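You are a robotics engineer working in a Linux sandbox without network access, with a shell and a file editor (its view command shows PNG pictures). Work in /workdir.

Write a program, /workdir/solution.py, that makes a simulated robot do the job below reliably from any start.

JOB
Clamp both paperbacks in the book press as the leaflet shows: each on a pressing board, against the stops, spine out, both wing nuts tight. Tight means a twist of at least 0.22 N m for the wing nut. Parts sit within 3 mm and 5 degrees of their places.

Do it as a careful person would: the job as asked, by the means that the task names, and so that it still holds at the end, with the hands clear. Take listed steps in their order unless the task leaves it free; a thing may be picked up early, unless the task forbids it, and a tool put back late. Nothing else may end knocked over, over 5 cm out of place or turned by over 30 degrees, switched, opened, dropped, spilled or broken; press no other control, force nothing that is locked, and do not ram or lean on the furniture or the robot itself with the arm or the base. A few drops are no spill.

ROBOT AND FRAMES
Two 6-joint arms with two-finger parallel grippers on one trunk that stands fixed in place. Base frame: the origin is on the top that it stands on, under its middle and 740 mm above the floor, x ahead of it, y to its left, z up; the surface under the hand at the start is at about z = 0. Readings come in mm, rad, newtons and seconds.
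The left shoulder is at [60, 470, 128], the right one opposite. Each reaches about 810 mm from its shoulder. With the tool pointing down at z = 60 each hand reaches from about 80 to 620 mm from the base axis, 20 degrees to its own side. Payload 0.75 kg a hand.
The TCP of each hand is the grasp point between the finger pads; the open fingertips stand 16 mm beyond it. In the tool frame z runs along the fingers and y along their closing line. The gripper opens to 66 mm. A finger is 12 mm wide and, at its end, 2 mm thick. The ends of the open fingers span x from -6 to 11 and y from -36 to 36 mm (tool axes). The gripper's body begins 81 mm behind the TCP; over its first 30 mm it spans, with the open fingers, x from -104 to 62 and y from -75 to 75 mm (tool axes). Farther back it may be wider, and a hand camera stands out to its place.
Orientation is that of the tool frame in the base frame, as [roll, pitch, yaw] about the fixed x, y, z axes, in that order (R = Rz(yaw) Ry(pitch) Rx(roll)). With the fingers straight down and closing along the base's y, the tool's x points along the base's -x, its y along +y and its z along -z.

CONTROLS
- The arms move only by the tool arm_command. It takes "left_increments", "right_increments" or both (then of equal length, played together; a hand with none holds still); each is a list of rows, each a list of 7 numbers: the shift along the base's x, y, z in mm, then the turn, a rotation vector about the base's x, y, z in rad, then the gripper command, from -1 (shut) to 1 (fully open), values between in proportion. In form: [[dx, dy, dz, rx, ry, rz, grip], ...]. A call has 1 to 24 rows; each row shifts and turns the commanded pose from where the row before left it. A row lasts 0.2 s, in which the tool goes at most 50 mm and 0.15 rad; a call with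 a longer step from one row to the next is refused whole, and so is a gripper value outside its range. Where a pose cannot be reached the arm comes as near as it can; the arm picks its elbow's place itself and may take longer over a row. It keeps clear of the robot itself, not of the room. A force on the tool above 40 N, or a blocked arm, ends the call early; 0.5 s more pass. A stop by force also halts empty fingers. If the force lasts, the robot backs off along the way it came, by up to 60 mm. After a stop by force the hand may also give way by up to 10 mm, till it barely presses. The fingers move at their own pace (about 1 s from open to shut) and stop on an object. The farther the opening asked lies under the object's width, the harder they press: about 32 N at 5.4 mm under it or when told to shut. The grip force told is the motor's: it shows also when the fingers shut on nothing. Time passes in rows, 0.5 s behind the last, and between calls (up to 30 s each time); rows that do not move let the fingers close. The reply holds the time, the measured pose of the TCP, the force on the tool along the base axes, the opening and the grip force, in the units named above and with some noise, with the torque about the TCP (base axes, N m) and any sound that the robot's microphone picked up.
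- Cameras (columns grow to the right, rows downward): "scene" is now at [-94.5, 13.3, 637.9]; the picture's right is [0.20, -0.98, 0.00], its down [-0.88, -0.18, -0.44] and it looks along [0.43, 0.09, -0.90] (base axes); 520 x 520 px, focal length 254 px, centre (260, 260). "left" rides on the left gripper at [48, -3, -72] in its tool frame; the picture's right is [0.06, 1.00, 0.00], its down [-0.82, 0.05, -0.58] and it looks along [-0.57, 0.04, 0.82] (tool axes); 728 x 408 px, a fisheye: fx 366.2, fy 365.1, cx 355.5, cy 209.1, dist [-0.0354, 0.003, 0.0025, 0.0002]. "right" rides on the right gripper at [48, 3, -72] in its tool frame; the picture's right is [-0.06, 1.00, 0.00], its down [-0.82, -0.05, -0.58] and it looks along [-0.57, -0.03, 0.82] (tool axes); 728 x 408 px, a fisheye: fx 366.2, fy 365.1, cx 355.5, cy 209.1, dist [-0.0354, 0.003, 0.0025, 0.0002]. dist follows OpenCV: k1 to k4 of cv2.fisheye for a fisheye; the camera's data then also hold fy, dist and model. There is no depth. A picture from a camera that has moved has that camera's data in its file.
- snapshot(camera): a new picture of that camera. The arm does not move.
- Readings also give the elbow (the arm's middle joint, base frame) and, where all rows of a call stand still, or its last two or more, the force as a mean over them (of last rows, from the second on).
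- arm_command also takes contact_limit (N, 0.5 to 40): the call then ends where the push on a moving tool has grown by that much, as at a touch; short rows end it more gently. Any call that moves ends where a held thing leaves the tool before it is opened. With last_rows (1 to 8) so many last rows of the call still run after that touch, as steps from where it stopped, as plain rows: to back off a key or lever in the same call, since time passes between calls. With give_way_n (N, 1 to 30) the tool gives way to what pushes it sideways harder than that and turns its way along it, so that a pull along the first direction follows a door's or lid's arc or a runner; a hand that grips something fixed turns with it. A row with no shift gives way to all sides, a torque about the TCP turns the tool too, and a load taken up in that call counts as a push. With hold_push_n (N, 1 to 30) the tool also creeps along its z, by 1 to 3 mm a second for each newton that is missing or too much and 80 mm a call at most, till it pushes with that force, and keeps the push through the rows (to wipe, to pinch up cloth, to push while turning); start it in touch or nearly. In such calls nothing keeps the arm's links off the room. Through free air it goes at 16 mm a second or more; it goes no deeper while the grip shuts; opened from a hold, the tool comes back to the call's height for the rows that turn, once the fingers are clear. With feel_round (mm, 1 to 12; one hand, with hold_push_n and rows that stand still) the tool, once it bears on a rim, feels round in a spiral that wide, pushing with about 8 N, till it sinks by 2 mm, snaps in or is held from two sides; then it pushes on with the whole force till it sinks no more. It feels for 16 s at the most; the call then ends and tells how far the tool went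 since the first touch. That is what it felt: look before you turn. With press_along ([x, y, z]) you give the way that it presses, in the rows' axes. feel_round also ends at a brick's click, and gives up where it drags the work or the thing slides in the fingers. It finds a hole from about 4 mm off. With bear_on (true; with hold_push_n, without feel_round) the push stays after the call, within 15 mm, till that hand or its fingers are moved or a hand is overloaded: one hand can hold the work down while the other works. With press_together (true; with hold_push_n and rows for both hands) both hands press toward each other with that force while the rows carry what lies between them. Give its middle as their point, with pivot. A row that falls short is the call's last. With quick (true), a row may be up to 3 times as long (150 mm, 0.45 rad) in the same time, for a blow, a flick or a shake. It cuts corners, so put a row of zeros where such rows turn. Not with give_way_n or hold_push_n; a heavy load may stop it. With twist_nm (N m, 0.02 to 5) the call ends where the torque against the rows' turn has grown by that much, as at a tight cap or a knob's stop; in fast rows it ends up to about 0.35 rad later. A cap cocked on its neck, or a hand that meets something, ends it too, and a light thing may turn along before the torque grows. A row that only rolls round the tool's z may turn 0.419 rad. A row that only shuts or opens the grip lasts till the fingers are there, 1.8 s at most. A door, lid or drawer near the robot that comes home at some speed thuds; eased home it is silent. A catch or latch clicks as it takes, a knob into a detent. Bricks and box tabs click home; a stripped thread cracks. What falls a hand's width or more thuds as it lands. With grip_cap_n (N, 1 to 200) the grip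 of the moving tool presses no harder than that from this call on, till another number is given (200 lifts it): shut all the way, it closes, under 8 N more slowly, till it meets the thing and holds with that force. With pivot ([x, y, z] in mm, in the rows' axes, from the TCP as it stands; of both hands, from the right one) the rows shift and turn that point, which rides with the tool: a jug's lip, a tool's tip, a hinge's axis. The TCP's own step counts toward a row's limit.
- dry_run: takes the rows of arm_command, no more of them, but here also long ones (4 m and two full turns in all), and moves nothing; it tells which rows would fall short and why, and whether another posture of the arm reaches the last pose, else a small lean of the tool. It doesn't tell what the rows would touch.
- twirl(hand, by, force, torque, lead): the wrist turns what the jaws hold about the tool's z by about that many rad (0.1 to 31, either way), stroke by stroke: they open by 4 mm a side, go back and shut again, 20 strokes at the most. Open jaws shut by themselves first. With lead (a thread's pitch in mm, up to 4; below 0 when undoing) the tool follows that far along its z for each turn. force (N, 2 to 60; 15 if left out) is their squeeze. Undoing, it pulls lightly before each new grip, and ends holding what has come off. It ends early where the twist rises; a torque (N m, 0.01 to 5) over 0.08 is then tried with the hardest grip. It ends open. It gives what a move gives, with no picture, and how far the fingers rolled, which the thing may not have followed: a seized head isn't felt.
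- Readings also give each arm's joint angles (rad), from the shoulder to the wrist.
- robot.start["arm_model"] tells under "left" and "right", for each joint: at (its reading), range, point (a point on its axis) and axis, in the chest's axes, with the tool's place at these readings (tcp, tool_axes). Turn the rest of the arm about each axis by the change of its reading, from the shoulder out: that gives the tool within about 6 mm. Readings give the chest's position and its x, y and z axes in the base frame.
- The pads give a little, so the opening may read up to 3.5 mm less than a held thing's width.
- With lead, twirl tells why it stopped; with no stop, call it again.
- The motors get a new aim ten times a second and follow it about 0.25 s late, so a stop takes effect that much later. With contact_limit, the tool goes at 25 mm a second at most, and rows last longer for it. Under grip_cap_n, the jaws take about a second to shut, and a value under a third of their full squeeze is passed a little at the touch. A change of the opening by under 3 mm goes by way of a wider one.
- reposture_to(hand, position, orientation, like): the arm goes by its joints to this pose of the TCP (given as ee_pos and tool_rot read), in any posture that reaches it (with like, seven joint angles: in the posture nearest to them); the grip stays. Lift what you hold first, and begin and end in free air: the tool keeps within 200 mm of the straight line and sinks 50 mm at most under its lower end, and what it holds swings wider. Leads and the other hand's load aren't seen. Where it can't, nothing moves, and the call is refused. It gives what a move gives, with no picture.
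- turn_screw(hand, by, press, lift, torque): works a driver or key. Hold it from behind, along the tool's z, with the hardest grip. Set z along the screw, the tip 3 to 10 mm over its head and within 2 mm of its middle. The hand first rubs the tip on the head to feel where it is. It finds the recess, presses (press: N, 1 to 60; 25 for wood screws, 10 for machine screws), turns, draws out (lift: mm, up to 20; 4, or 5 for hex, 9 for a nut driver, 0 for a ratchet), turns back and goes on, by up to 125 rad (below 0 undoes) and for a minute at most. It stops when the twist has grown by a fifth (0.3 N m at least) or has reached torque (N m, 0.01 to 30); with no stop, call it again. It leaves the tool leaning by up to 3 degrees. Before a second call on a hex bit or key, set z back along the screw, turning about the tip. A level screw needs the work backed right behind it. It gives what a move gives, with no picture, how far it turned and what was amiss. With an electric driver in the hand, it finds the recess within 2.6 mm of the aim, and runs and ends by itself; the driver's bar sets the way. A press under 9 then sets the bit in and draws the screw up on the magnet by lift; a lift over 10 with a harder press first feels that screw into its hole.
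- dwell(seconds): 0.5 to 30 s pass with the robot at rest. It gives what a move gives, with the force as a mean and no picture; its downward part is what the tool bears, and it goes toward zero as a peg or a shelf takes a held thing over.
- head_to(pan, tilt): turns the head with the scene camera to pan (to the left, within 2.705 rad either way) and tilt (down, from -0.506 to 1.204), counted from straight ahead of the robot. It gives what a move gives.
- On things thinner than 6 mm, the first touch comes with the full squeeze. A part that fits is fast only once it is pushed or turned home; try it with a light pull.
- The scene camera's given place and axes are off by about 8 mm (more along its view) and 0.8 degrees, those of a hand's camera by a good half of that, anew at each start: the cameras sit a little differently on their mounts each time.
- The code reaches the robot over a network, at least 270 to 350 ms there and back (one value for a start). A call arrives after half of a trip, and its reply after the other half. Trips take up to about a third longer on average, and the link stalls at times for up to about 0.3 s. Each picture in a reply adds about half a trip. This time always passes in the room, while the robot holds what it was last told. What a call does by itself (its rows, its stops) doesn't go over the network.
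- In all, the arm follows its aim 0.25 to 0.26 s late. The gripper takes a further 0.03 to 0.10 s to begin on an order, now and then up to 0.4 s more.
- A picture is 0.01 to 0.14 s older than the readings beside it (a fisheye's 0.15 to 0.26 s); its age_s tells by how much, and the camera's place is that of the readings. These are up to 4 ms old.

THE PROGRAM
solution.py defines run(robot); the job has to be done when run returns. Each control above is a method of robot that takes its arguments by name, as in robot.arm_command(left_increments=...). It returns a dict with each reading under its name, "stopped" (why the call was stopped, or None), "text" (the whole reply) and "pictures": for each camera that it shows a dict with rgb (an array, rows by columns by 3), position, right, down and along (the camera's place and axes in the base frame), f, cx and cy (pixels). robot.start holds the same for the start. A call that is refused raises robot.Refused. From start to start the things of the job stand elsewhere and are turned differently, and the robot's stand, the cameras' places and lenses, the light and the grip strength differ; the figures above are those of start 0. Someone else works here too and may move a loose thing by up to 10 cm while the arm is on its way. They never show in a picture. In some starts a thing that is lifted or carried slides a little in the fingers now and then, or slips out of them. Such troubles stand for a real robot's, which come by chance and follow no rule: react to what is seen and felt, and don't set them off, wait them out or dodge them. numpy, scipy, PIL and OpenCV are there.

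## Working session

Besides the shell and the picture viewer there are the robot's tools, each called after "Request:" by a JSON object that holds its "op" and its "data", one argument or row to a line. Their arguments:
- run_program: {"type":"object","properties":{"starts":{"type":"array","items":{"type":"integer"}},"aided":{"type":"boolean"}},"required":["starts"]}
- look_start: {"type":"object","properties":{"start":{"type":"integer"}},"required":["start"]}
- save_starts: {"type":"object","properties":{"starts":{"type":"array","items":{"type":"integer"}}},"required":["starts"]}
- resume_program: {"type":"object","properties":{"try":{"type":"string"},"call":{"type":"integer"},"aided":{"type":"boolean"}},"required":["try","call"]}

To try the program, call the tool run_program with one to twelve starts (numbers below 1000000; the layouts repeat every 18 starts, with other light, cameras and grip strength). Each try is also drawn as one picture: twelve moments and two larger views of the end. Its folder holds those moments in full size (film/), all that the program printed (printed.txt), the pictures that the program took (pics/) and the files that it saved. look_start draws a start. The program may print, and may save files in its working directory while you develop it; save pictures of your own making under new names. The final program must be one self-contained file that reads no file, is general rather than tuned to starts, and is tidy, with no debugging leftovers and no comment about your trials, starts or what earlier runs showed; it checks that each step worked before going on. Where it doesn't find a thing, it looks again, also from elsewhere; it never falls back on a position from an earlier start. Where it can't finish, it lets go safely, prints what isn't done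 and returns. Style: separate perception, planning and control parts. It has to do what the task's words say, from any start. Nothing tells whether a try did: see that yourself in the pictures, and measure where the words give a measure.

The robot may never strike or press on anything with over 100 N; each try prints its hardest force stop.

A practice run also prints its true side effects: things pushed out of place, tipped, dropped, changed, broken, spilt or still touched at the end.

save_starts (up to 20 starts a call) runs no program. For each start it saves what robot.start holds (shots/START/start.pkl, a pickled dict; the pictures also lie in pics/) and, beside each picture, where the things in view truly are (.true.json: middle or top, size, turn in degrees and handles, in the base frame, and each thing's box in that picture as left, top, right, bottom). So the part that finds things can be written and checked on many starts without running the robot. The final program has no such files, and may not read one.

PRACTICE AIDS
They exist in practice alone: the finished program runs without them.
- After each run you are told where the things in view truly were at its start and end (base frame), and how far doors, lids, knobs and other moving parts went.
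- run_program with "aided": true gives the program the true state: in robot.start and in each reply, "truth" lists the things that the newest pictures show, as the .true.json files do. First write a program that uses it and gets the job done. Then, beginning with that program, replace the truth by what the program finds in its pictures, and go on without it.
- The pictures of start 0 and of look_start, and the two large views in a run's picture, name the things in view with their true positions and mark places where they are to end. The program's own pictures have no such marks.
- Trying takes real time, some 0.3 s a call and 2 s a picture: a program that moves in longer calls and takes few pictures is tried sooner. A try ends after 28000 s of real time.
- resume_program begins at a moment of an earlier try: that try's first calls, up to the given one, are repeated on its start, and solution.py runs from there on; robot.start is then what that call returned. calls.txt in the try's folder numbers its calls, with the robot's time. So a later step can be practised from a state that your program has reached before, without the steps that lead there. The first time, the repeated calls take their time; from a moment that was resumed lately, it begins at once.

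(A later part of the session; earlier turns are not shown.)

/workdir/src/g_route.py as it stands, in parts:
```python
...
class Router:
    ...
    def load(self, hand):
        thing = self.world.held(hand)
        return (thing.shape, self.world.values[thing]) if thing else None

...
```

```bash
cd /workdir; cat src/e2_eyes.py src/d_kin.py src/g_route.py src/f_drive.py src/h_hand.py
```

```text
class Eyes:
    """Takes pictures and keeps the world's estimate up with them."""

    def __init__(self, link, world):
        self.link, self.world = link, world
        pictures = link.readings["pictures"]
        self.white = {name: table_colour(data["rgb"]) for name, data in pictures.items()}

    def picture(self, name, mask=True):
        picture = Picture(self.link.call("snapshot", camera=name)["pictures"][name], self.white[name])
        picture.name = name
        if mask and name in HANDS:
            for side in (-1, 1):
                corners = on_finger(FINGER, self.world.drives[name].gap, side)
                picture.cover(carry(inverse(self.world.values[name, "mount"]), corners))
        return picture

    def screens(self, picture, but=()):
        """What may hide a thing from the camera, with poses in the camera's frame."""
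        world = self.world
        solids = [(thing.shape, world.pose(thing)) for thing in world.things if thing not in but]
        solids += [(hand_shape(round(drive.gap)), world.tool(hand)) for hand, drive in world.drives.items() if hand != picture.name]
        camera = inverse(world.camera(picture.name, picture))
        return [(shape, camera @ pose) for shape, pose in solids]

    def check_fingers(self, hand):
        """Finds where the camera sits on a hand from the outline of the open fingers."""
        picture = self.picture(hand, mask=False)
        expected, rates = self.world.relation(hand, picture, None)
        doubt = 2 * rates @ self.world.covariance @ rates.T + spread(0.3, 0.2)
        fit = match(picture, fingers_shape(self.world.drives[hand].gap), expected, doubt)
        if fit.share > 0.7:
            self.world.absorb(fit, hand, picture, None)
        return fit.share > 0.7

    def see(self, picture, thing, roving=True):
        """Looks for a thing about where it should be; if roving, also where it may have got to."""
        world, screens = self.world, self.screens(picture, [thing])
        expected, rates = relation = world.relation(picture.name, picture, thing)
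        doubt = 2 * rates @ world.covariance @ rates.T + spread(0.5, 0.4)
        if thing in world.holder:
            leeway = spread((4, 1, 4), (2, 10, 2), inverse(world.values[thing]))
        else:
            leeway = world.upright(thing, (40, 40, 3), (1, 1, 15))
        fit = match(picture, thing.shape, expected, doubt, screens)
        if roving and (fit.share < 0.75 or not fit.good or world.weigh(fit, relation)[2] > 30):
            wider = match(picture, thing.shape, expected, doubt + leeway, screens)
            if wider.good and wider.count > fit.count / 2 and (wider.share > fit.share + 0.08 or not fit.good):
                fit = wider
        if not fit.good:
            return None
        if world.weigh(fit, relation)[2] > 30:
            if not roving:
                return None
            world.doubt(thing, leeway)
        world.absorb(fit, picture.name, picture, thing)
        return fit

    def look(self, name, *things, **options):
        """Takes a picture and tells whether the first of the things was seen in it."""
        picture = self.picture(name)
        return [self.see(picture, thing, **options) for thing in things][0]

    def find(self, picture, things):
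        """Searches the whole picture for things of one kind; returns those that it found."""
        world, shape = self.world, things[0].shape
        camera, places = world.camera(picture.name, picture), []
        for fit in discover(picture, camera, shape, things[0].rests, self.screens(picture, things)):
            pose = camera @ fit.pose
            if fit.good and fit.share > 0.7 and len(places) < len(things) and all(
                    clearance(shape, pose, shape, other) > 3 for other in places):
                thing = things[len(places)]
                world.lay(thing, pose, (40, 40, 9), (1.5, 1.5, 10))
                world.absorb(fit, picture.name, picture, thing)
                places.append(pose)
        return things[:len(places)]


class Kinematics:
    """Closed-form model of one arm, taken from the robot's own description of it."""

    def __init__(self, model, chest):
        self.used = [i for i, axis in enumerate(model["axis"]) if any(axis)]
        self.limits = np.array(model["range"])[self.used]
        frame, axes, points = shift(chest), [], []
        for i in self.used:
            axis, point = unit(model["axis"][i]), np.array(model["point"][i])
            axes.append(frame[:3, :3] @ axis)
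            points.append(carry(frame, point))
            frame = frame @ turn(-model["at"][i] * axis, point)
        tool = frame @ from_axes(*model["tool_axes"], model["tcp"])
        self.signs = np.sign(np.sum(axes, axis=1))
        self.shoulder = points[1]
        self.upper = (points[2] - points[1]) * (1, 0, 1)
        self.fore = np.linalg.norm(points[4] - points[2])
        self.hand = np.linalg.norm(tool[:3, 3] - points[4])
        self.flange = np.round(tool[:3, :3])
        self.span = np.linalg.norm(self.upper) + self.fore

    def frames(self, joints):
        """Poses of the six links, each with its origin on its joint, and of the tool."""
        frame, result = shift(self.shoulder), []
        offsets = (0 * Z, 0 * Z, self.upper, 0 * Z, self.fore * Z, 0 * Z)
        for angle, axis, offset in zip(joints * self.signs, (Z, Y, Y, Z, Y, Z), offsets):
            frame = frame @ shift(offset) @ turn(angle * axis)
            result.append(frame)
        return result + [frame @ from_axes(*self.flange.T, self.hand * Z)]

    def tool(self, joints):
        return self.frames(joints)[-1]

    def screws(self, joints):
        """Base-frame twists of the tool for a unit turn of each joint, as columns."""
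        frames = self.frames(joints)
        return np.column_stack([sign * adjoint(frame)[:, column]
                                for sign, frame, column in zip(self.signs, frames, (5, 4, 4, 5, 4, 5))])

    def solve(self, poses):
        """Elbow-up joint angles for one pose or many, and the reach that is left over."""
        poses = np.asarray(poses)
        arm = poses[..., :3, 3] - self.hand * poses[..., :3, 2] - self.shoulder
        radius, length = np.hypot(arm[..., 0], arm[..., 1]), np.linalg.norm(arm, axis=-1)
        upper, crook = np.linalg.norm(self.upper), np.arctan2(self.upper[0], self.upper[2])
        bend = np.arccos(np.clip((length ** 2 - upper ** 2 - self.fore ** 2) / (2 * upper * self.fore), -1, 1))
        rise = np.arctan2(radius, arm[..., 2]) - np.arctan2(self.fore * np.sin(bend), upper + self.fore * np.cos(bend))
        heading = np.arctan2(arm[..., 1], arm[..., 0])
        forearm = Rotation.from_euler("ZY", np.stack([heading, rise + bend], -1)).as_matrix()
        wrist = np.swapaxes(forearm, -1, -2) @ poses[..., :3, :3] @ self.flange.T
        joints = np.stack([heading, rise - crook, bend + crook,
                           np.arctan2(wrist[..., 1, 2], wrist[..., 0, 2]),
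                           np.arccos(np.clip(wrist[..., 2, 2], -1, 1)),
                           np.arctan2(wrist[..., 2, 1], -wrist[..., 2, 0])], -1)
        return joints * self.signs, self.span - length

    def room(self, joints):
        """The least distance of any joint from its end stops."""
        return np.minimum(joints - self.limits[:, 0], self.limits[:, 1] - joints).min(-1)


# ============================================================================
# Planning: room to move
# ============================================================================

def box_distance(points, boxes):
    """The least distance of the points from the boxes; below 0 if one is inside."""
    out = np.abs(points[:, None] - boxes.mean(1)) - np.ptp(boxes, axis=1) / 2
    return (np.linalg.norm(np.maximum(out, 0), axis=2) + np.minimum(out.max(2), 0)).min()


def clearance(shape, pose, other, other_pose, enough=40.0):
    """The distance between two solids, up to what is enough."""
    least, relative = enough, inverse(other_pose) @ pose
    for one, two, seen in ((shape, other, relative), (other, shape, inverse(relative))):
        points = carry(seen, one.hull)
        points = points[((points > two.bounds[0] - enough) & (points < two.bounds[1] + enough)).all(1)]
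        if len(points):
            least = min(least, box_distance(points, two.boxes))
    return least


class Router:
    """Finds free ways for an arm among the things, the mast and the other arm."""

    SPARE_REACH, SPARE_ANGLE = 9.0, 0.1

    def __init__(self, world):
        self.world, self.mast = world, mast_shape()
        self.forearm = forearm_shape(world.drives["left"].arm.fore)

    def limbs(self, hand, joints, gap, load=None):
        """The solids of an arm at these readings; load is a shape with its pose in the tool frame."""
        frames = self.world.drives[hand].arm.frames(joints + self.world.values[hand, "offsets"])
        tool = frames[-1] @ self.world.values[hand, "slack"]
        solids = [(hand_shape(round(gap)), tool), (self.forearm, frames[2])]
        return solids + ([(load[0], tool @ load[1])] if load else [])

    def load(self, hand):
        thing = self.world.held(hand)
        return (thing.shape, self.world.values[thing]) if thing else None

    def obstacles(self, but=(), beside=None):
        """The solids in the room; with a hand named, also the arm that works beside it."""
        world = self.world
        solids = [(thing.shape, world.pose(thing)) for thing in world.things if thing not in but and thing not in world.holder]
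        for hand, drive in world.drives.items():
            if beside not in (hand, None):
                solids += self.limbs(hand, drive.joints, drive.gap, self.load(hand))
        return solids + [(self.mast, np.eye(4))]

    @staticmethod
    def room(solids, obstacles, floor=0.0):
        heights = [carry(pose, shape.hull)[:, 2].min() - floor for shape, pose in solids]
        return min(heights + [clearance(*solid, *obstacle) for solid in solids for obstacle in obstacles])

    def reaches(self, hand, poses):
        joints, spare = self.world.joints_for(hand, poses)
        within = self.world.drives[hand].arm.room(joints) > self.SPARE_ANGLE
        return (spare > self.SPARE_REACH) & within & (joints[..., 4] > 0.25) & (np.abs(joints[..., 3]) < 2.2)

    def line(self, hand, start, goal):
        """Joint readings along the straight way between two tool poses."""
        distance, angle = separation(start, goal)
        count = int(max(distance / 6, angle / 0.04)) + 2
        return self.world.joints_for(hand, [blend(start, goal, share) for share in np.linspace(0, 1, count)])[0]

    def raised(self, hand, pose, height):
        """The way up from a tool pose to a height, drawn in as far as the reach asks."""
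        shoulder = self.world.drives[hand].arm.shoulder
        inward = unit((shoulder - carry(pose, -200 * Z)) * (1, 1, 0))
        for drawn in range(0, 200, 15):
            top = shift(max(height - pose[2, 3], 0) * Z + drawn * inward) @ pose
            if self.world.joints_for(hand, top)[1] > self.SPARE_REACH:
                break
        return self.line(hand, pose, top)

    def route(self, hand, goal, margin=25.0):
        """Legs of joint readings from where the hand is to a tool pose; None if all ways are too tight."""
        drive, start = self.world.drives[hand], self.world.tool(hand)
        obstacles, load = self.obstacles(beside=hand), self.load(hand)

        def room(joints):
            return self.room(self.limbs(hand, joints, drive.gap, load), obstacles, 25.0)

        end = self.world.joints_for(hand, goal)[0]
        ends = [(room(joints), drive.arm.tool(joints)[:3, 3]) for joints in (drive.joints, end)]

        def free(joints):
            place = drive.arm.tool(joints)[:3, 3]
            return room(joints) >= min([margin] + [here - 3 + 0.15 * np.linalg.norm(place - there) for here, there in ends])

        for height, detour in itertools.product((0, 200, 260, 320, 380), (False, True)):
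            up, down = self.raised(hand, start, height), self.raised(hand, goal, height)[::-1]
            corners = [up[-1], down[0]]
            if detour:
                middle = (up[-1] + down[0]) / 2
                corners.insert(1, np.array([middle[0], -0.45, 1.75, 0, 1.75, middle[5]]))
            across = [np.linspace(a, b, int(np.abs(a - b).max() / 0.03) + 2) for a, b in zip(corners, corners[1:])]
            legs = [leg for leg in [up, *across, down] if np.ptp(leg, axis=0).max() > 1e-4] or [down]
            if all(np.abs(np.diff(leg, axis=0)).max() < 0.3 for leg in legs) and all(map(free, np.vstack(legs)[::3])):
                return legs
        return None


# ============================================================================
# Control: one arm's motion
# ============================================================================

class Link:
    """The robot with its newest readings."""

    def __init__(self, robot):
        self.robot, self.readings = robot, dict(robot.start)

    def call(self, control, **arguments):
        reply = getattr(self.robot, control)(**arguments)
        self.readings.update(reply)
        return reply


class Drive:
    """Moves an arm's joint readings along paths, leading each joint by its friction."""

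    BAND = np.array([1.3, 12.5, 4.5, 0.8, 3.5, 2.8]) / 1000
    NOTCH = np.array([0.9, 1.0, 1.2, 1.8, 1.8, 1.8]) / 1000
    OPEN = 66.0

    def __init__(self, link, hand):
        self.link, self.hand = link, hand
        self.arm = Kinematics(link.readings["arm_model"][hand], link.readings["chest position"])
        self.aim, self.sag = self.joints, np.zeros(6)
        self.opening = self.OPEN

    def read(self, name):
        return np.array(self.link.readings[f"{self.hand}_{name}"])

    @property
    def joints(self):
        return self.read("joint angles")[self.arm.used]

    @property
    def gap(self):
        return float(self.read("finger_gap"))

    def send(self, steps, **options):
        """Plays rows of shifts and turns; returns why they were stopped, if they were."""
        grip = float(np.clip(2 * self.opening / self.OPEN - 1, -1, 1))
        rows = [[*map(float, step), grip] for step in steps]
        for first in range(0, len(rows), 24):
            reply = self.link.call("arm_command", **{f"{self.hand}_increments": rows[first:first + 24]}, **options)
            if reply["stopped"]:
                return reply["stopped"]
        return None

    def set_opening(self, opening, **options):
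        self.opening = opening
        return self.send(np.zeros((1, 6)), **options)

    def follow(self, path, touching=False, rest=1, **options):
        """Passes through these joint readings, one to a row. In touch, a lag isn't taken for sag."""
        start = previous = self.joints
        side = np.clip((self.aim - start - self.sag) / self.BAND, -1, 1)
        needed = np.abs(np.array(path) - start).max(0) > self.NOTCH
        pose, steps = self.arm.tool(self.aim), []
        for joints in path:
            side = np.clip(side + 2 * (joints - previous) / self.NOTCH, -1, 1)
            self.aim = np.where(needed, joints + self.sag + side * self.BAND, self.aim)
            previous, before, pose = joints, pose, self.arm.tool(self.aim)
            step = np.concatenate([pose[:3, 3] - before[:3, 3], rotation_of(pose @ inverse(before))])
            parts = int(max(np.linalg.norm(step[:3]) / 49, np.linalg.norm(step[3:]) / 0.149)) + 1
            steps += [step / parts] * parts
        stopped = self.send(steps + [np.zeros(6)] * rest, **options)
        if not touching and not stopped:
            lag = self.aim - self.joints
            slid = np.abs(self.joints - start) > 3 * self.NOTCH
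            self.sag = np.where(slid, lag - side * self.BAND, np.clip(self.sag, lag - self.BAND, lag + self.BAND))
        return stopped


class Trouble(Exception):
    """A step didn't work out."""


class Hand:
    """Moves a tool to true poses."""

    def __init__(self, name, world, router):
        self.name, self.world, self.router, self.drive = name, world, router, world.drives[name]

    @property
    def pose(self):
        return self.world.tool(self.name)

    @property
    def home(self):
        shoulder = self.drive.arm.shoulder
        return pointing((shoulder[0] + 210, 1.06 * shoulder[1], 300), Y, -Z)

    def paced(self, leg, pace):
        """A leg as rows of at most so many mm, that begin and end softly."""
        tools = [self.drive.arm.tool(joints) for joints in leg]
        gaps = np.array([separation(a, b) for a, b in zip(tools, tools[1:])])
        efforts = np.maximum.reduce([gaps[:, 0], 280 * gaps[:, 1], 260 * np.abs(np.diff(leg, axis=0)).max(1)])
        along = np.append(0, np.cumsum(efforts + 1e-9))
        count = int(np.ceil(along[-1] / pace)) + 2 * (along[-1] > 12)
        speeds = np.minimum(np.minimum(np.arange(count), np.arange(count)[::-1]) + 1, 3)
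        marks = along[-1] * np.cumsum(speeds) / speeds.sum()
        return list(np.column_stack([np.interp(marks, along, column) for column in np.transpose(leg)]))

    def travel(self, goal, pace=32.0):
        """Goes to a pose in free air, round what is in the way."""
        legs = self.router.route(self.name, goal)
        if legs is None:
            raise Trouble(f"the {self.name} hand has no free way")
        stopped = self.drive.follow([row for leg in legs for row in self.paced(leg, pace)], rest=2)
        if stopped:
            raise Trouble(f"the {self.name} hand was stopped on its way: {stopped}")

    def glide(self, *goals, pace=12.0, **options):
        """Goes along straight lines; returns why it was stopped, if it was."""
        poses = [self.pose, *goals]
        path = np.vstack([self.router.line(self.name, a, b) for a, b in zip(poses, poses[1:])])
        if np.abs(np.diff(path, axis=0)).max() > 0.3:
            raise Trouble(f"the {self.name} arm can't follow the line")
        return self.drive.follow(self.paced(path, pace), **options)

    def settle(self, goal, within=0.8, tries=4, lever=100.0):
        """Corrects the pose till it is off by no more than this sideways."""
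        for _ in range(tries):
            off = goal[:3, 3] - self.pose[:3, 3]
            if max(np.hypot(*off[:2]), abs(off[2]) / 1.5, lever * separation(goal, self.pose)[1]) < within:
                break
            self.glide(goal)
```

```bash
cd /workdir; cat dev/dbg.py dev/setup.py dev/x6.py dev/v1.py dev/v4.py dev/mont.py; ls runs runs/008_start0 | head -60
```

```text
import time,pickle
np.set_printoptions(suppress=True,precision=1,linewidth=190)
_log=open('log.txt','w');_t0=time.time();_S={}
def log(*a):
    print('[%3d]'%_S.get('n',0),*a,file=_log);_log.flush()
def tw(T): return to_twist(T)*[1,1,1,1/DEG,1/DEG,1/DEG]
_call=Link.call
def _c(self,control,**k):
    r=_call(self,control,**k);_S['n']=_S.get('n',0)+1;_S['link']=self
    if r.get('stopped'): log('STOPPED',control,r['stopped'])
    for w in('thud','click','crack','sound'):
        if w in r.get('text',''): log('SOUND',[l for l in r['text'].split('\n') if w in l]);break
    if r.get('truth'): _S.setdefault('truth',{}).update({n:[t for t in r['truth'] if t['name']==n] for n in{t['name'] for t in r['truth']}})
    return r
Link.call=_c
def truth(name):
    return [(t['centre'],t['yaw'],t['tilt']) for t in _S.get('truth',{}).get(name,[])]
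_pic=Eyes.picture
def _p(self,name,**k):
    p=_pic(self,name,**k);p.n=_S['n'];p.over=p.data['rgb'][:,:,::-1].copy();return p
Eyes.picture=_p
def _draw(p,shape,T,col,screens=()):
    s=Sighting(p,shape,T,screens)
    for x in s.pixels[s.clear]: cv2.circle(p.over,tuple((x*8).round().astype(int)),6,col,-1,cv2.LINE_AA,3)
    cv2.imwrite('ov_%04d_%s.jpg'%(p.n,p.name),p.over[::-1,::-1] if p.name!='scene' else p.over,[1,88])
_match=match
def match(picture,shape,expected,cov,screens=()):
    f=_match(picture,shape,expected,cov,screens);_S.setdefault('fits',[]).append(f);return f
_see=Eyes.see
def _s(self,p,thing,**k):
    w=self.world;rel=w.relation(p.name,p,thing);P0=w.pose(thing);_S['fits']=[];sc=self.screens(p,[thing]);cov=w.covariance.copy()
    f=_see(self,p,thing,**k);g=f or _S['fits'][0]
    c2=w.covariance;w.covariance=cov;chi=w.weigh(g,rel)[2];w.covariance=c2
    _draw(p,thing.shape,g.pose,(0,0,255) if f else (255,0,255),sc)
    P=w.pose(thing);mid=shift(thing.shape.bounds.mean(0))
    log(' see',p.name,thing.name,'OK' if f else 'FAIL',' '.join('(%d %.2f %.2f)'%(x.count,x.share,x.contrast) for x in _S['fits']),'chi %.0f'%chi,'d',tw(inverse(rel[0]@mid)@g.pose@mid),'at',(P@mid)[:3,3],'yaw %.1f'%(yaw_of(P)/DEG),'up',P[:3,2]/DEG,('held %s'%tw(inverse(_S['g'][thing])@w.values[thing]) if thing in w.holder else ''))
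    return f
Eyes.see=_s
_att=World.attach
def _a(self,thing,hand,T,cov):
    _S.setdefault('g',{})[thing]=T;_att(self,thing,hand,T,cov)
World.attach=_a
def state(h,goal=None,tag=''):
    d=h.drive;P=h.pose
    log(tag,h.name,'at',P[:3,3],('err %s %s'%(P[:3,3]-goal[:3,3],rotation_of(P@inverse(goal))/DEG) if goal is not None else ''),'F',d.read('contact_force'),'T',np.array2string(d.read('torque'),precision=2),'gap',d.gap,d.read('grasp_force'))
def calib(w):
    for h in HANDS: log(h,'off',w.values[h,'offsets']/DEG,'sd',np.sqrt(np.diag(w.covariance)[w.slots[h,'offsets']])/DEG,'mount',tw(inverse(MOUNTS[h])@w.values[h,'mount']),'slack',tw(w.values[h,'slack']))
    log('scene',tw(w.values['scene']))
STANDING=turn(-np.pi/2*X)
def setup(robot):
    link=Link(robot);drives={h:Drive(link,h) for h in HANDS};w=World(drives);eyes=Eyes(link,w);router=Router(w)
    H={h:Hand(h,w,router) for h in HANDS}
    for h in HANDS:
        log('fingers',eyes.check_fingers(h));H[h].travel(H[h].home)
    link.call('head_to',pan=0,tilt=1.0)
    T=dict(press=[Thing('press',press_shape(),[shift(0,0,0)])],boards=[Thing('board',eared_shape('board',9),[shift(0,0,20)]) for _ in range(2)],
      green=[Thing('green',book_shape('green'),[shift(0,0,59)@STANDING])],pink=[Thing('pink',book_shape('pink'),[shift(0,0,59)@STANDING])],
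      platen=[Thing('platen',platen_shape(),[shift(0,0,14)])],nuts=[Thing('nut',nut_shape(),[shift(0,0,5)]) for _ in range(2)])
    pic=eyes.picture('scene')
    for k,v in T.items():
        f=eyes.find(pic,v);log(k,[(w.pose(t)[:3,3],round(yaw_of(w.pose(t))/DEG)) for t in f])
    p=T['press'][0];P=w.pose(p)
    w.lay(p,levelled(P,0),(30,30,.5),(.15,.15,5));eyes.see(pic,p)
    return link,w,eyes,router,H,T
def viewpose(point,dist,azim,lean):
    # camera looks at the point; the tool leans
    R=turn(azim*Z)@turn(lean*Y)@pointing(0*Z,Y,-Z)
    return shift(point)@R@shift(-carry(MOUNTS['left'],(0,-0*dist,dist))*[1,0,1]-[0.12*dist,0,0])
def run(robot):
    link,w,eyes,router,H,T=setup(robot)
    h=H['left'];press=T['press'][0];c=w.pose(press)[:3,3]+60*Z
    for az,lean,d in((-70,15,230),(20,20,220),(-160,20,200),(-70,25,180)):
        g=viewpose(c,d,az*DEG,lean*DEG);log('reach',router.reaches('left',g))
        h.travel(g);state(h,g);eyes.look('left',press)
    calib(w)
    b=T['boards'][0];B=w.pose(b)
    end=1 if B[1,0]>0 else -1     # the ear nearer to the left shoulder
    G=pointing((end*87-end*2.3,0,17.5),-end*Y,-Z)
    h.drive.set_opening(56)
    for up in(90,35):
        g=shift(0,0,up)@w.pose(b)@G;h.travel(g);state(h,g);eyes.look('left',b)
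    g=shift(0,0,14)@w.pose(b)@G;h.glide(g);h.settle(g);state(h,g);eyes.look('left',b)
    g=w.pose(b)@G;h.glide(g,pace=6);h.settle(g);state(h,g);eyes.look('left',b)
    h.drive.set_opening(0);state(h,g,'shut')
    w.attach(b,'left',inverse(h.pose)@w.pose(b),spread(1.5,2));eyes.look('left',b)
    g=shift(0,0,25)@h.pose;h.glide(g,pace=6);state(h,g,'lift');eyes.look('left',b);log(truth('pressing board'))
    g=shift(0,0,110)@h.pose;h.glide(g);state(h,g,'lift');eyes.look('left',b);log(truth('pressing board'))
    P=w.pose(press)
    opts=[P@turn(k*np.pi*Z)@shift(0,0,150) for k in(0,1)]
    goal=min(opts,key=lambda o:np.linalg.norm((o@G)[:2,3]-[60,470]));k=int(goal is opts[1])
    g=goal@inverse(w.values[b]);h.travel(g,pace=20);state(h,g,'over');eyes.look('left',b,press);log(truth('pressing board'))
    for z in(140,137,134,131,128,124,118):
        g=w.pose(press)@turn(k*np.pi*Z)@shift(0,0,z)@inverse(w.values[b]);h.glide(g,pace=4,touching=z<137)
        if z>=137: h.settle(g)
        eyes.look('left',b,press);state(h,g,'z%d'%z);log('   board in press',tw(inverse(w.pose(press)@turn(k*np.pi*Z))@w.pose(b)),truth('pressing board'))
    calib(w)
import pickle,json,time,sys,glob
for f in('a_geom','b_parts','c_vision','d_kin'): exec(open(f'/workdir/src/{f}.py').read())
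np.set_printoptions(suppress=True,precision=2,linewidth=170)
def loadp(path,white=None):
    p=json.load(open(path+'.json'));p['rgb']=cv2.imread(path+'.png')[:,:,::-1].copy();return Picture(p,table_colour(p['rgb']) if white is None else white)
def sheet(ims,cols,name='/workdir/pics/m.png'):
    while len(ims)%cols: ims.append(0*ims[0])
    cv2.imwrite(name,np.vstack([np.hstack(ims[i:i+cols]) for i in range(0,len(ims),cols)]))
def draw(pic,items,sc=1.,text=''):
    im=cv2.resize(pic.data['rgb'][:,:,::-1],None,fx=sc,fy=sc,interpolation=cv2.INTER_CUBIC)
    for shape,T in items:
        s=Sighting(pic,shape,T)
        for x in s.pixels[s.clear]: cv2.circle(im,tuple((((x+.5)*sc-.5)*8).round().astype(int)),5,(0,0,255),-1,cv2.LINE_AA,3)
    im=im[::-1,::-1].copy() if 'dist' in pic.data else im
    cv2.putText(im,text,(3,12),0,.4,(0,255,255));return im
STAND=turn(-np.pi/2*X)
SH={'press base':press_shape(),'pressing board':eared_shape('board',9),'press platen':platen_shape(),'green paperback':book_shape('green'),'pink paperback':book_shape('pink'),'wing nut':nut_shape()}
def truepose(t):
    x,y,z=t['centre'];n=t['name'];a=t['yaw']*DEG
    if 'paperback' in n: return flat(x,y,z-.5,a+np.pi/2)@STAND
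    T=flat(x,y,z,a)
    if n=='wing nut' and t['tilt']>30: T=T@turn(t['tilt']*DEG*X)
    return T@shift(0,0,-t['size'][2]/2)
exec(open('/workdir/dev/v1.py').read())
SH['book press leaflet']=leaflet_shape()
RESTS={'press base':[shift(0,0,0)],'pressing board':[shift(0,0,20)],'press platen':[shift(0,0,14)],'green paperback':[shift(0,0,59)@STAND],'pink paperback':[shift(0,0,59)@STAND],'wing nut':[shift(0,0,5)],'book press leaflet':[shift(0,0,0)]}
ims=[];ST={}
for s in range(4):
    pic=loadp(sorted(glob.glob(f'runs/007_start{s}/pics/*scene.png'))[-1][:-4]);C=pic.given_pose
    TR=json.load(open(f'shots/{s}/pics/000_scene.true.json'))['things'];items=[]
    for n in SH:
        t=time.time();F=discover(pic,C,SH[n],RESTS[n]);out=''
        for f in F[:4]:
            T=C@f.pose;c=carry(T,SH[n].bounds.mean(0));tt=min([t_ for t_ in TR if t_['name']==n],key=lambda t_:np.linalg.norm(c-t_['centre']))
            out+=' | %.2f %.2f d%.0f y%.0f'%(f.share,f.contrast,np.linalg.norm(c-tt['centre']),wrap(yaw_of(T)-yaw_of(truepose(tt)))/DEG)
        print(s,n[:14].ljust(14),'%.1fs'%(time.time()-t),out);items+=[(SH[n],f.pose) for f in F[:1]]
    ims.append(draw(pic,items,1.3))
sheet(ims,2)
import sys,glob
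from PIL import Image,ImageDraw
# usage: mont.py out cols scale rot files...
out,cols,sc,rot=sys.argv[1],int(sys.argv[2]),float(sys.argv[3]),int(sys.argv[4])
fs=sys.argv[5:]
ims=[]
for f in fs:
    im=Image.open(f).convert('RGB')
    if rot and im.size[0]!=im.size[1]: im=im.rotate(rot)
    im=im.resize((int(im.size[0]*sc),int(im.size[1]*sc)),Image.LANCZOS)
    ImageDraw.Draw(im).text((3,3),f.split('/')[-1],fill=(255,255,0))
    ims.append(im)
W=max(i.size[0] for i in ims);H=max(i.size[1] for i in ims)
M=Image.new('RGB',(W*cols,H*((len(ims)+cols-1)//cols)))
for k,i in enumerate(ims): M.paste(i,(W*(k%cols),H*(k//cols)))
M.save(out)
runs:
002_start1
003_start0
004_start0
005_start0
006_start0
007_start0
007_start1
007_start2
007_start3
008_start0

runs/008_start0:
calls.txt
film
film.png
log.txt
ov_0006_scene.jpg
ov_0008_left.jpg
ov_0010_left.jpg
ov_0013_left.jpg
ov_0015_left.jpg
ov_0018_left.jpg
ov_0020_left.jpg
ov_0023_left.jpg
ov_0029_left.jpg
ov_0031_left.jpg
ov_0033_left.jpg
ov_0035_left.jpg
ov_0038_left.jpg
ov_0041_left.jpg
ov_0043_left.jpg
ov_0045_left.jpg
ov_0047_left.jpg
ov_0049_left.jpg
ov_0051_left.jpg
ov_0053_left.jpg
pics
printed.txt
solution.py
```

View /workdir/start0/pics/000_scene.png

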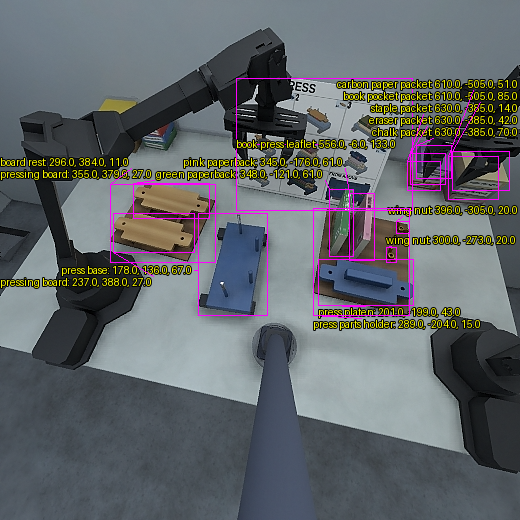

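```bash
cd /workdir; python - <<'E'
import json,glob
for s in range(18):
    T={}
    for f in glob.glob(f'shots/{s}/pics/*.true.json'):
        for t in json.load(open(f))['things']:
            T[(t['name'],tuple(t['centre']))]=t
    out=[]
    for (n,c),t in sorted(T.items()):
        k={'press base':'P','pressing board':'b','press platen':'pl','green paperback':'G','pink paperback':'K','wing nut':'n','book press leaflet':'L','press parts holder':'H','board rest':'R'}.get(n)
        if k: out.append('%s(%d,%d,%d|%d%s)'%(k,*c,t['yaw'],(' t%d'%t['tilt'] if t['tilt'] and k not in 'GK' else '')))
    print(s,' '.join(out))
E
cat runs/008_start0/log.txt | cut -c1-220 | tail -42
```

```text
0 R(296,384,11|-94) L(556,-6,133|-93) G(348,-121,61|-93) K(345,-176,61|-93) P(178,136,67|-178) H(289,-204,15|-93) pl(201,-199,43|-93) b(237,388,27|-94) b(355,379,27|-94) n(300,-273,20|11) n(396,-305,20|-133)
1 R(329,451,11|-107) L(622,133,133|-91) G(410,-85,61|-90) K(410,-140,61|-90) P(214,77,67|-13) H(355,-170,15|-90) pl(267,-170,43|-90) b(273,468,27|-107) b(386,434,27|-107) n(372,-249,20|60) n(459,-239,20|-152)
2 L(619,101,133|-91) G(408,-69,61|-90) K(409,-124,61|-90) P(314,143,67|16) H(354,-154,15|-89) pl(176,-183,26|97 t5) b(314,445,27|-90) b(432,445,27|-90) n(393,-184,20|78) n(488,-191,20|-136)
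3 R(354,389,11|-102) L(612,102,133|-91) G(400,-92,61|-93) K(397,-147,61|-93) P(295,63,67|-177) H(341,-174,15|-93) pl(253,-170,43|-93) b(296,401,27|-102) b(411,377,27|-102) n(339,-272,20|91) n(571,-229,12|-12)
4 R(344,454,11|-108) L(615,143,133|-90) G(409,-79,61|-91) K(408,-134,61|-91) P(237,135,67|177) H(353,-163,15|-91) pl(265,-162,43|-91) b(288,472,27|-108) b(400,435,27|-108) n(340,-220,20|61) n(619,-202,12|177)
5 L(614,57,133|-90) G(410,-135,61|-90) K(410,-190,61|-90) P(365,19,67|-169) H(355,-220,15|-90) pl(267,-220,43|-90) b(268,424,27|-116) b(373,372,27|-116) n(370,-323,20|33) n(547,-304,12|-75)
6 R(311,335,11|-91) G(409,-184,61|-90) K(408,-239,61|-90) P(236,24,67|-110) H(353,-269,15|-90) pl(265,-269,43|-90) b(252,336,27|-91) b(370,334,27|-91) n(368,-329,20|-90) n(431,-313,20|0)
7 R(324,452,11|-127) L(600,180,133|-89) G(410,-85,61|-90) K(410,-140,61|-90) P(238,77,67|-21) H(355,-170,15|-90) pl(267,-170,43|-90) b(277,488,27|-127) b(371,416,27|-127) n(373,-268,20|86) n(418,-261,20|-51)
8 R(318,441,11|-101) L(627,114,133|-91) G(410,-85,61|-90) K(410,-140,61|-90) P(352,106,67|137) H(355,-170,15|-90) pl(267,-170,43|-90) b(260,453,27|-101) b(375,430,27|-101) n(356,-257,20|19) n(474,-252,20|-36)
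9 R(279,330,11|-85) G(410,-185,61|-90) K(410,-240,61|-90) P(327,36,67|-121) H(356,-270,15|-90) pl(173,-245,26|-101 t5) b(220,325,27|-85) b(338,336,27|-85) n(387,-373,20|136) n(495,-334,20|-56)
10 R(298,320,11|-98) L(580,232,133|-83) G(410,-85,61|-90) K(410,-140,61|-90) P(249,82,67|0) H(355,-170,15|-90) pl(267,-170,43|-90) b(240,328,27|-98) b(356,312,27|-98) n(344,-260,20|-113) n(484,-271,20|144)
11 R(344,414,11|-68) L(616,159,133|-92) G(406,-69,61|-90) K(406,-124,61|-90) P(319,94,67|175) H(351,-154,15|-90) pl(407,-304,26|-180 t6) b(290,391,27|-68) b(399,436,27|-68) n(342,-204,20|10) n(521,-218,7|-104 t117)
12 R(290,403,11|-94) L(608,183,133|-89) G(401,-68,61|-90) K(402,-123,61|-90) P(326,95,67|-175) H(347,-153,15|-90) pl(137,-147,21|-77) b(232,408,27|-94) b(349,399,27|-94) n(379,-242,20|-114) n(479,-245,20|-146)
13 R(359,445,11|-103) L(629,164,133|-89) G(410,-85,61|-90) K(410,-140,61|-90) P(262,148,67|37) H(355,-170,15|-90) pl(267,-170,43|-90) b(302,459,27|-103) b(417,432,27|-103) n(369,-201,20|-105) n(519,-219,7|66 t117)
14 R(279,398,11|-89) L(534,194,133|-85) G(354,-82,61|-92) K(352,-137,61|-92) P(194,126,67|-172) H(296,-164,15|-92) pl(208,-161,43|-92) b(220,398,27|-89) b(338,399,27|-89) n(309,-225,20|-92) n(418,-200,20|-93)
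15 R(334,447,11|-76) L(612,133,133|-90) G(410,-85,61|-90) K(410,-140,61|-90) P(229,105,67|28) H(355,-170,15|-90) pl(267,-170,43|-90) b(277,433,27|-76) b(392,461,27|-76) n(355,-204,20|68) n(477,-198,20|35)
16 R(341,454,11|-102) L(615,79,133|-89) G(410,-85,61|-90) K(410,-140,61|-90) P(345,138,67|-101) H(355,-170,15|-90) pl(267,-170,43|-90) b(283,466,27|-102) b(398,442,27|-102) n(353,-207,20|144) n(474,-241,20|-54)
17 R(326,298,11|-57) L(621,43,133|-88) G(410,-135,61|-90) K(410,-190,61|-90) P(361,16,67|-10) H(355,-220,15|-90) pl(267,-220,43|-90) b(277,266,27|-57) b(376,330,27|-57) n(370,-280,20|-90) n(484,-269,20|-136)
[ 31]  see left board OK (67 0.91 0.28) chi 0 d [ 0.  -0.2 -0.  -0.4  0.2  0.5] at [235.7 389.1  25.8] yaw -94.0 up [ 0.   0.1 57.3] held [ 0.  -0.3 -0.  -0.3  0.2  0.5]
[ 32] lift left at [239.9 472.7  60.2] err [-1.6 -0.5 -2. ] [-0.   0.5  0. ] F [  1.6  -0.2 -11.8] T [ 0.04 -0.4   0.04] gap 39.5 32.2
[ 33]  see left board OK (67 0.87 0.27) chi 0 d [-0.   0.  -0.1 -0.   0.1 -0. ] at [233.9 388.6  48.8] yaw -94.0 up [ 0.5  0.1 57.3] held [ 0.  -0.3 -0.1 -0.4  0.2  0.5]
[ 33] [([235.0, 388.0, 50.0], -94.0, 0), ([355.0, 379.0, 27.0], -94.0, 0)]
[ 34] lift left at [246.1 473.5 169.1] err [ 6.2  0.7 -1. ] [-0.1 -0.1  0.4] F [ 2.9  0.9 -9.7] T [ 0.02 -0.32 -0.01] gap 39.5 31.3
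[ 35]  see left board OK (67 0.81 0.18) chi 0 d [-0.  -0.1 -0.  -0.   0.  -0. ] at [240.7 389.3 157.9] yaw -93.6 up [ 0.4  0.2 57.3] held [ 0.  -0.3 -0.1 -0.4  0.2  0.5]
[ 35] [([241.0, 388.0, 158.0], -94.0, 0), ([355.0, 379.0, 27.0], -94.0, 0)]
[ 37] over left at [ 86.1 133.8 166.1] err [-6.7  0.5 -0. ] [-1.9 -1.1 -0.3] F [ 1.  -1.   5.3] T [0.38 0.22 0.02] gap 39.5 32.1
[ 38]  see left board OK (67 0.91 0.33) chi 2 d [-0.  -0.  -0.3 -0.2  0.1 -0. ] at [170.6 136.3 156.1] yaw 2.0 up [-1.1  1.9 57.3] held [ 0.  -0.3 -0.1 -0.5  0.2  0.5]
[ 38]  see left press OK (98 0.82 0.58) chi 6 d [-0.9 -1.2  0.1 -0.3  1.   0.3] at [177.2 136.5  64.6] yaw -177.7 up [-0.1 -0.  57.3] 
[ 38] [([172.0, 135.0, 159.0], 2.0, 2), ([355.0, 379.0, 27.0], -94.0, 0)]
[ 41]  see left board OK (67 0.88 0.38) chi 2 d [ 0.  -0.  -0.3 -0.   0.1  0. ] at [177.4 137.2 143.7] yaw 2.6 up [ 0.   0.  57.3] held [-0.  -0.3 -0.3 -0.5  0.4  0.5]
[ 41]  see left press OK (67 0.85 0.39) chi 1 d [-0.4  0.5 -0.1 -0.1 -0.1  0.1] at [177.1 136.5  64.6] yaw -177.6 up [-0.1 -0.  57.3] 
[ 41] z140 left at [ 92.7 133.8 155.3] err [-0.1  0.8 -0.7] [-0.1  0.1  0.2] F [-1.5 10.  -4.3] T [-0.33 -0.01  0.02] gap 39.5 31.8
[ 41]    board in press [ -0.1   1.1 139.1  -0.1   0.1   0.2] [([178.0, 137.0, 146.0], 3.0, 1), ([355.0, 379.0, 27.0], -94.0, 0)]
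[ 43]  see left board OK (67 0.90 0.37) chi 2 d [-0.   0.  -0.3 -0.1  0.1  0. ] at [177.  136.2 141.4] yaw 2.1 up [ 0.   0.  57.3] held [-0.  -0.3 -0.4 -0.5  0.4  0.5]
[ 43]  see left press OK (74 0.86 0.45) chi 7 d [-0.1 -1.3 -0.2 -0.1  0.2  0.1] at [177.2 136.5  64.6] yaw -177.6 up [-0.1 -0.  57.3] 
[ 43] z137 left at [ 92.8 132.3 153.4] err [ 0.  -0.7  0.3] [-0.1  0.1 -0.3] F [ 0.8 -1.8  5.9] T [0.37 0.05 0.03] gap 39.5 31.5
[ 43]    board in press [ -0.1  -1.2 137.1  -0.2   0.2  -0.3] [([178.0, 135.0, 144.0], 2.0, 1), ([355.0, 379.0, 27.0], -94.0, 0)]
[ 45]  see left board OK (67 0.90 0.36) chi 1 d [-0.  -0.  -0.2 -0.   0.1 -0. ] at [176.5 135.3 139.3] yaw 2.6 up [-0.1 -0.1 57.3] held [-0.  -0.3 -0.4 -0.5  0.4  0.5]
[ 45]  see left press OK (84 0.87 0.52) chi 1 d [-0.   0.5  0.4 -0.1  0.   0. ] at [177.1 136.5  64.6] yaw -177.6 up [-0.1 -0.  57.3] 
[ 45] z134 left at [ 92.2 131.9 150.4] err [-0.6 -1.1  0.4] [ 0.1 -0.   0.2] F [ 0.3 -2.   5.7] T [ 0.39  0.26 -0.02] gap 39.5 31.4
[ 45]    board in press [ -0.6  -0.7 134.4   0.1  -0.    0.2] [([178.0, 135.0, 141.0], 3.0, 1), ([355.0, 379.0, 27.0], -94.0, 0)]
[ 47]  see left board OK (67 0.91 0.37) chi 1 d [ 0.  -0.  -0.2  0.   0.1  0. ] at [176.8 135.5 137.6] yaw 2.6 up [ 0.   0.1 57.3] held [-0.  -0.3 -0.4 -0.5  0.4  0.5]
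[ 47]  see left press OK (84 0.81 0.51) chi 1 d [-0.1  0.5 -0.  -0.2  0.1  0. ] at [177.1 136.4  64.6] yaw -177.6 up [-0.1 -0.  57.3] 
[ 47] z131 left at [ 92.4 131.9 149.3] err [-0.3 -1.   2.2] [-0.1  0.1  0.2] F [-0.2 -6.9  2.2] T [0.13 0.01 0.  ] gap 39.5 31.6
[ 47]    board in press [ -0.4  -0.6 133.   -0.1   0.1   0.2] [([178.0, 135.0, 140.0], 3.0, 1), ([355.0, 379.0, 27.0], -94.0, 0)]
[ 49]  see left board OK (73 0.93 0.35) (74 0.89 0.40) chi 152 d [-0.  -0.2 -2.5  0.   1.6 -0.1] at [176.4 135.3 133.6] yaw 2.3 up [ 1.6  0.2 57.3] held [-0.2 -0.5 -3.1 -0.5  2.2  0.3]
[ 49]  see left press OK (87 0.77 0.39) chi 2 d [ 0.5 -0.5 -0.1  0.1  0.  -0. ] at [177.1 136.5  64.6] yaw -177.6 up [-0.1 -0.  57.3] 
[ 49] z128 left at [ 92.5 131.6 147.9] err [-0.2 -1.2  3.8] [-0.2 -0.   0.1] F [-0.1  1.8 13.2] T [0.53 0.13 0.06] gap 39.5 31.7
[ 49]    board in press [ -0.4  -1.4 129.1  -0.2   1.7  -0.1] [([178.0, 134.0, 136.0], 3.0, 1), ([355.0, 379.0, 27.0], -94.0, 0)]
[ 51]  see left board OK (72 0.42 0.12) (122 0.96 0.53) chi 2762 d [ -0.8  -0.5 -10.7   0.9   7.5  -0.4] at [177.1 135.1 124.4] yaw 2.3 up [ 7.4 -0.2 56.8] held [ -2.   -1.1 -13.7   0.3   9.7  -0.2]
[ 51]  see left press OK (79 0.85 0.34) chi 1 d [ 0.4 -0.2 -0.1  0.1 -0.  -0.1] at [177.1 136.5  64.6] yaw -177.6 up [-0.1 -0.  57.3] 
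[ 51] z124 left at [ 93.6 131.6 146.8] err [ 1.2 -1.4  6.6] [-0.4 -0.   0.4] F [ 2.1 -3.1 20.6] T [0.64 0.24 0.03] gap 39.2 32.1
[ 51]    board in press [ -0.3  -1.5 120.    0.4   7.5  -0. ] [([178.0, 134.0, 127.0], 3.0, 7), ([355.0, 379.0, 27.0], -94.0, 0)]
[ 53]  see left board OK (122 0.95 0.45) chi 24 d [ 0.1 -0.1 -1.   0.1  0.5 -0.1] at [176.3 136.5 121. ] yaw 2.1 up [ 0.3 -0.5 57.3] held [ -2.1  -1.2 -14.2   0.4   9.9  -0.2]
[ 53]  see left press OK (85 0.75 0.32) chi 6 d [ 0.7 -0.5  0.4 -0.1 -0.4 -0.4] at [177.1 136.7  64.7] yaw -177.7 up [-0.1 -0.1 57.3] 
[ 53] z118 left at [ 90.7 132.7 132. ] err [-0.4 -0.3 -1.7] [ 0.4 -0.1  0.1] F [ 0.7 -0.6  4.7] T [0.38 0.19 0.04] gap 39.4 32.3
[ 53]    board in press [ -0.3  -0.3 115.9   0.4   0.1   0.1] [([177.0, 136.0, 124.0], 2.0, 0), ([355.0, 379.0, 27.0], -94.0, 0)]
[ 53] left off [ 0.5  0.4 -0.1 -1.7  0.3  2.9] sd [0.5 0.2 0.3 0.2 0.2 0.3] mount [-0.8  3.1 -1.3 -0.4 -0.1 -0.1] slack [-0.3 -1.   0.3  0.2 -0.  -0.1]
[ 53] right off [0. 0. 0. 0. 0. 0.] sd [0.8 1.  1.2 2.2 2.  3. ] mount [ 5.4 -0.8 -1.   0.1  0.2 -0.6] slack [0. 0. 0. 0. 0. 0.]
[ 53] scene [ 0.3 -2.4  6.9  0.2  0.   0.1]
```

View /workdir/runs/008_start0/film.png

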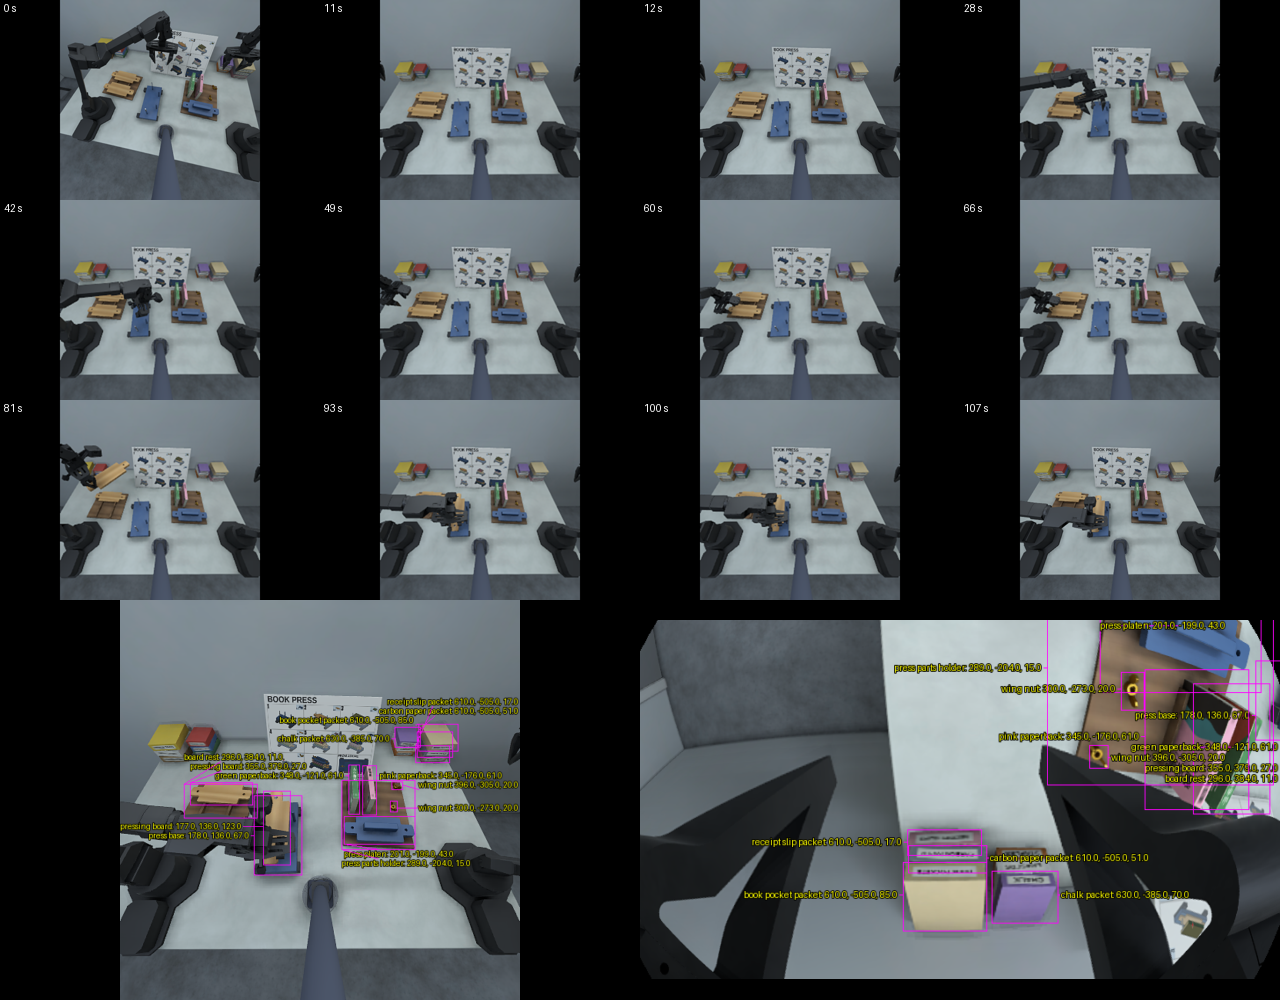

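```bash
cd /workdir; ls runs/008_start0/pics | head -8; python - <<'E'
import cv2,numpy as np,glob
fs=sorted(glob.glob('/workdir/runs/008_start0/ov_*left.jpg'))
a=[cv2.imread('/workdir/runs/008_start0/ov_%04d_left.jpg'%n) for n in (15,41,47,53)]
cv2.imwrite('/workdir/pics/m.png',np.vstack([np.hstack(a[:2]),np.hstack(a[2:])]))
E
```

```text
000_left.json
000_left.png
000_right.json
000_right.png
000_scene.json
000_scene.png
001_left.json
001_left.png
```

View /workdir/pics/m.png

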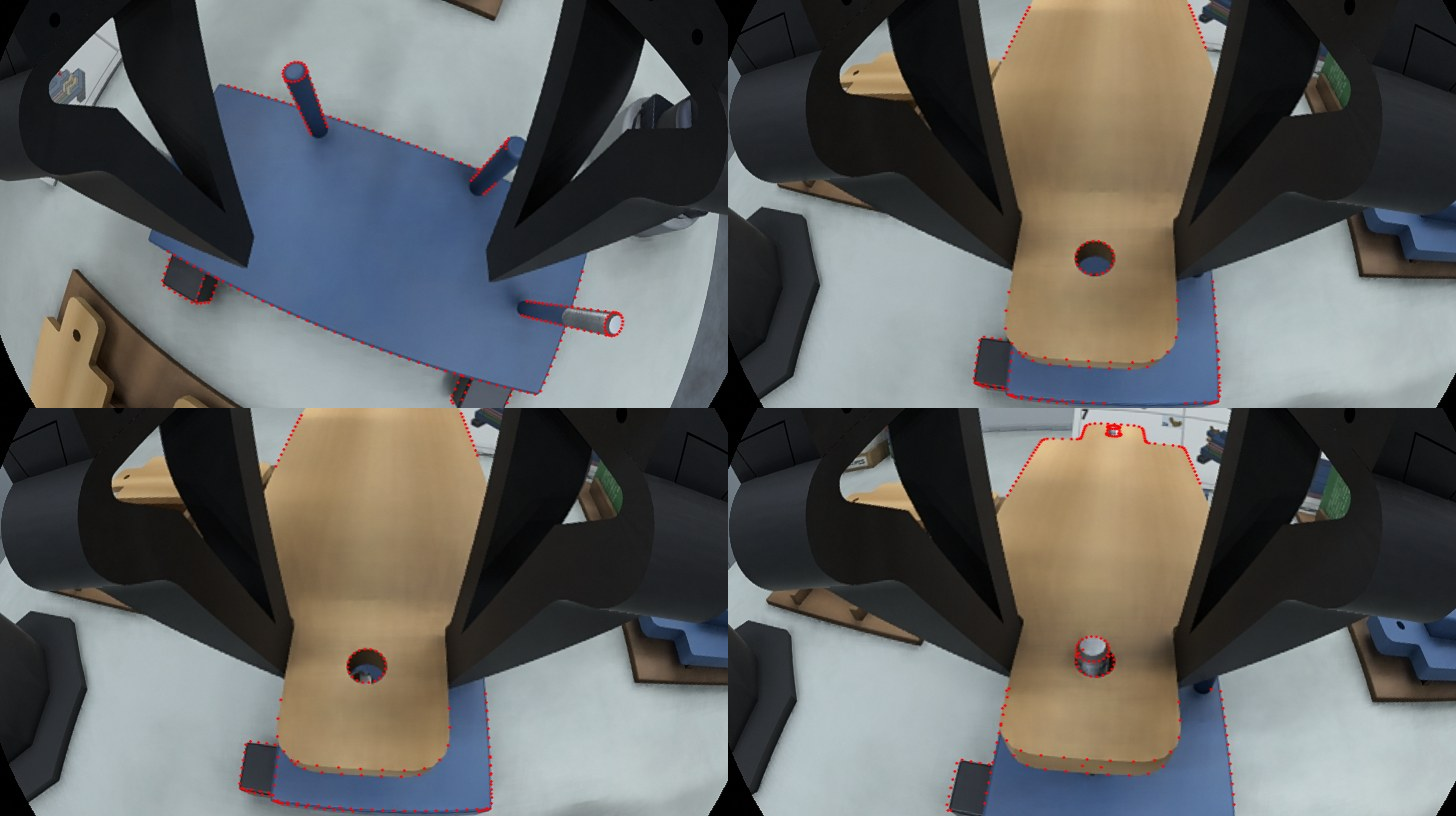

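```bash
cd /workdir; python - <<'E'
import cv2,numpy as np,glob
fs=sorted(glob.glob('/workdir/runs/008_start0/pics/*left.png'));print(len(fs),fs[-1])
def crop(f,x,y,r=45,s=7):
    im=cv2.imread(f)[::-1,::-1];return cv2.resize(im[y-r:y+r,x-r:x+r],None,fx=s/1.5,fy=s/1.5,interpolation=cv2.INTER_CUBIC)
L=[f for f in fs]
ov=cv2.imread('/workdir/runs/008_start0/ov_0053_left.jpg')[203:293,320:410]
idx=[i for i,f in enumerate(L)]
cv2.imwrite('/workdir/pics/m.png',np.hstack([crop(L[-1],365,248),cv2.resize(ov,None,fx=7/1.5,fy=7/1.5,interpolation=cv2.INTER_CUBIC),crop(L[5],590,320)]))
E
```

```text
21 /workdir/runs/008_start0/pics/069_left.png
```

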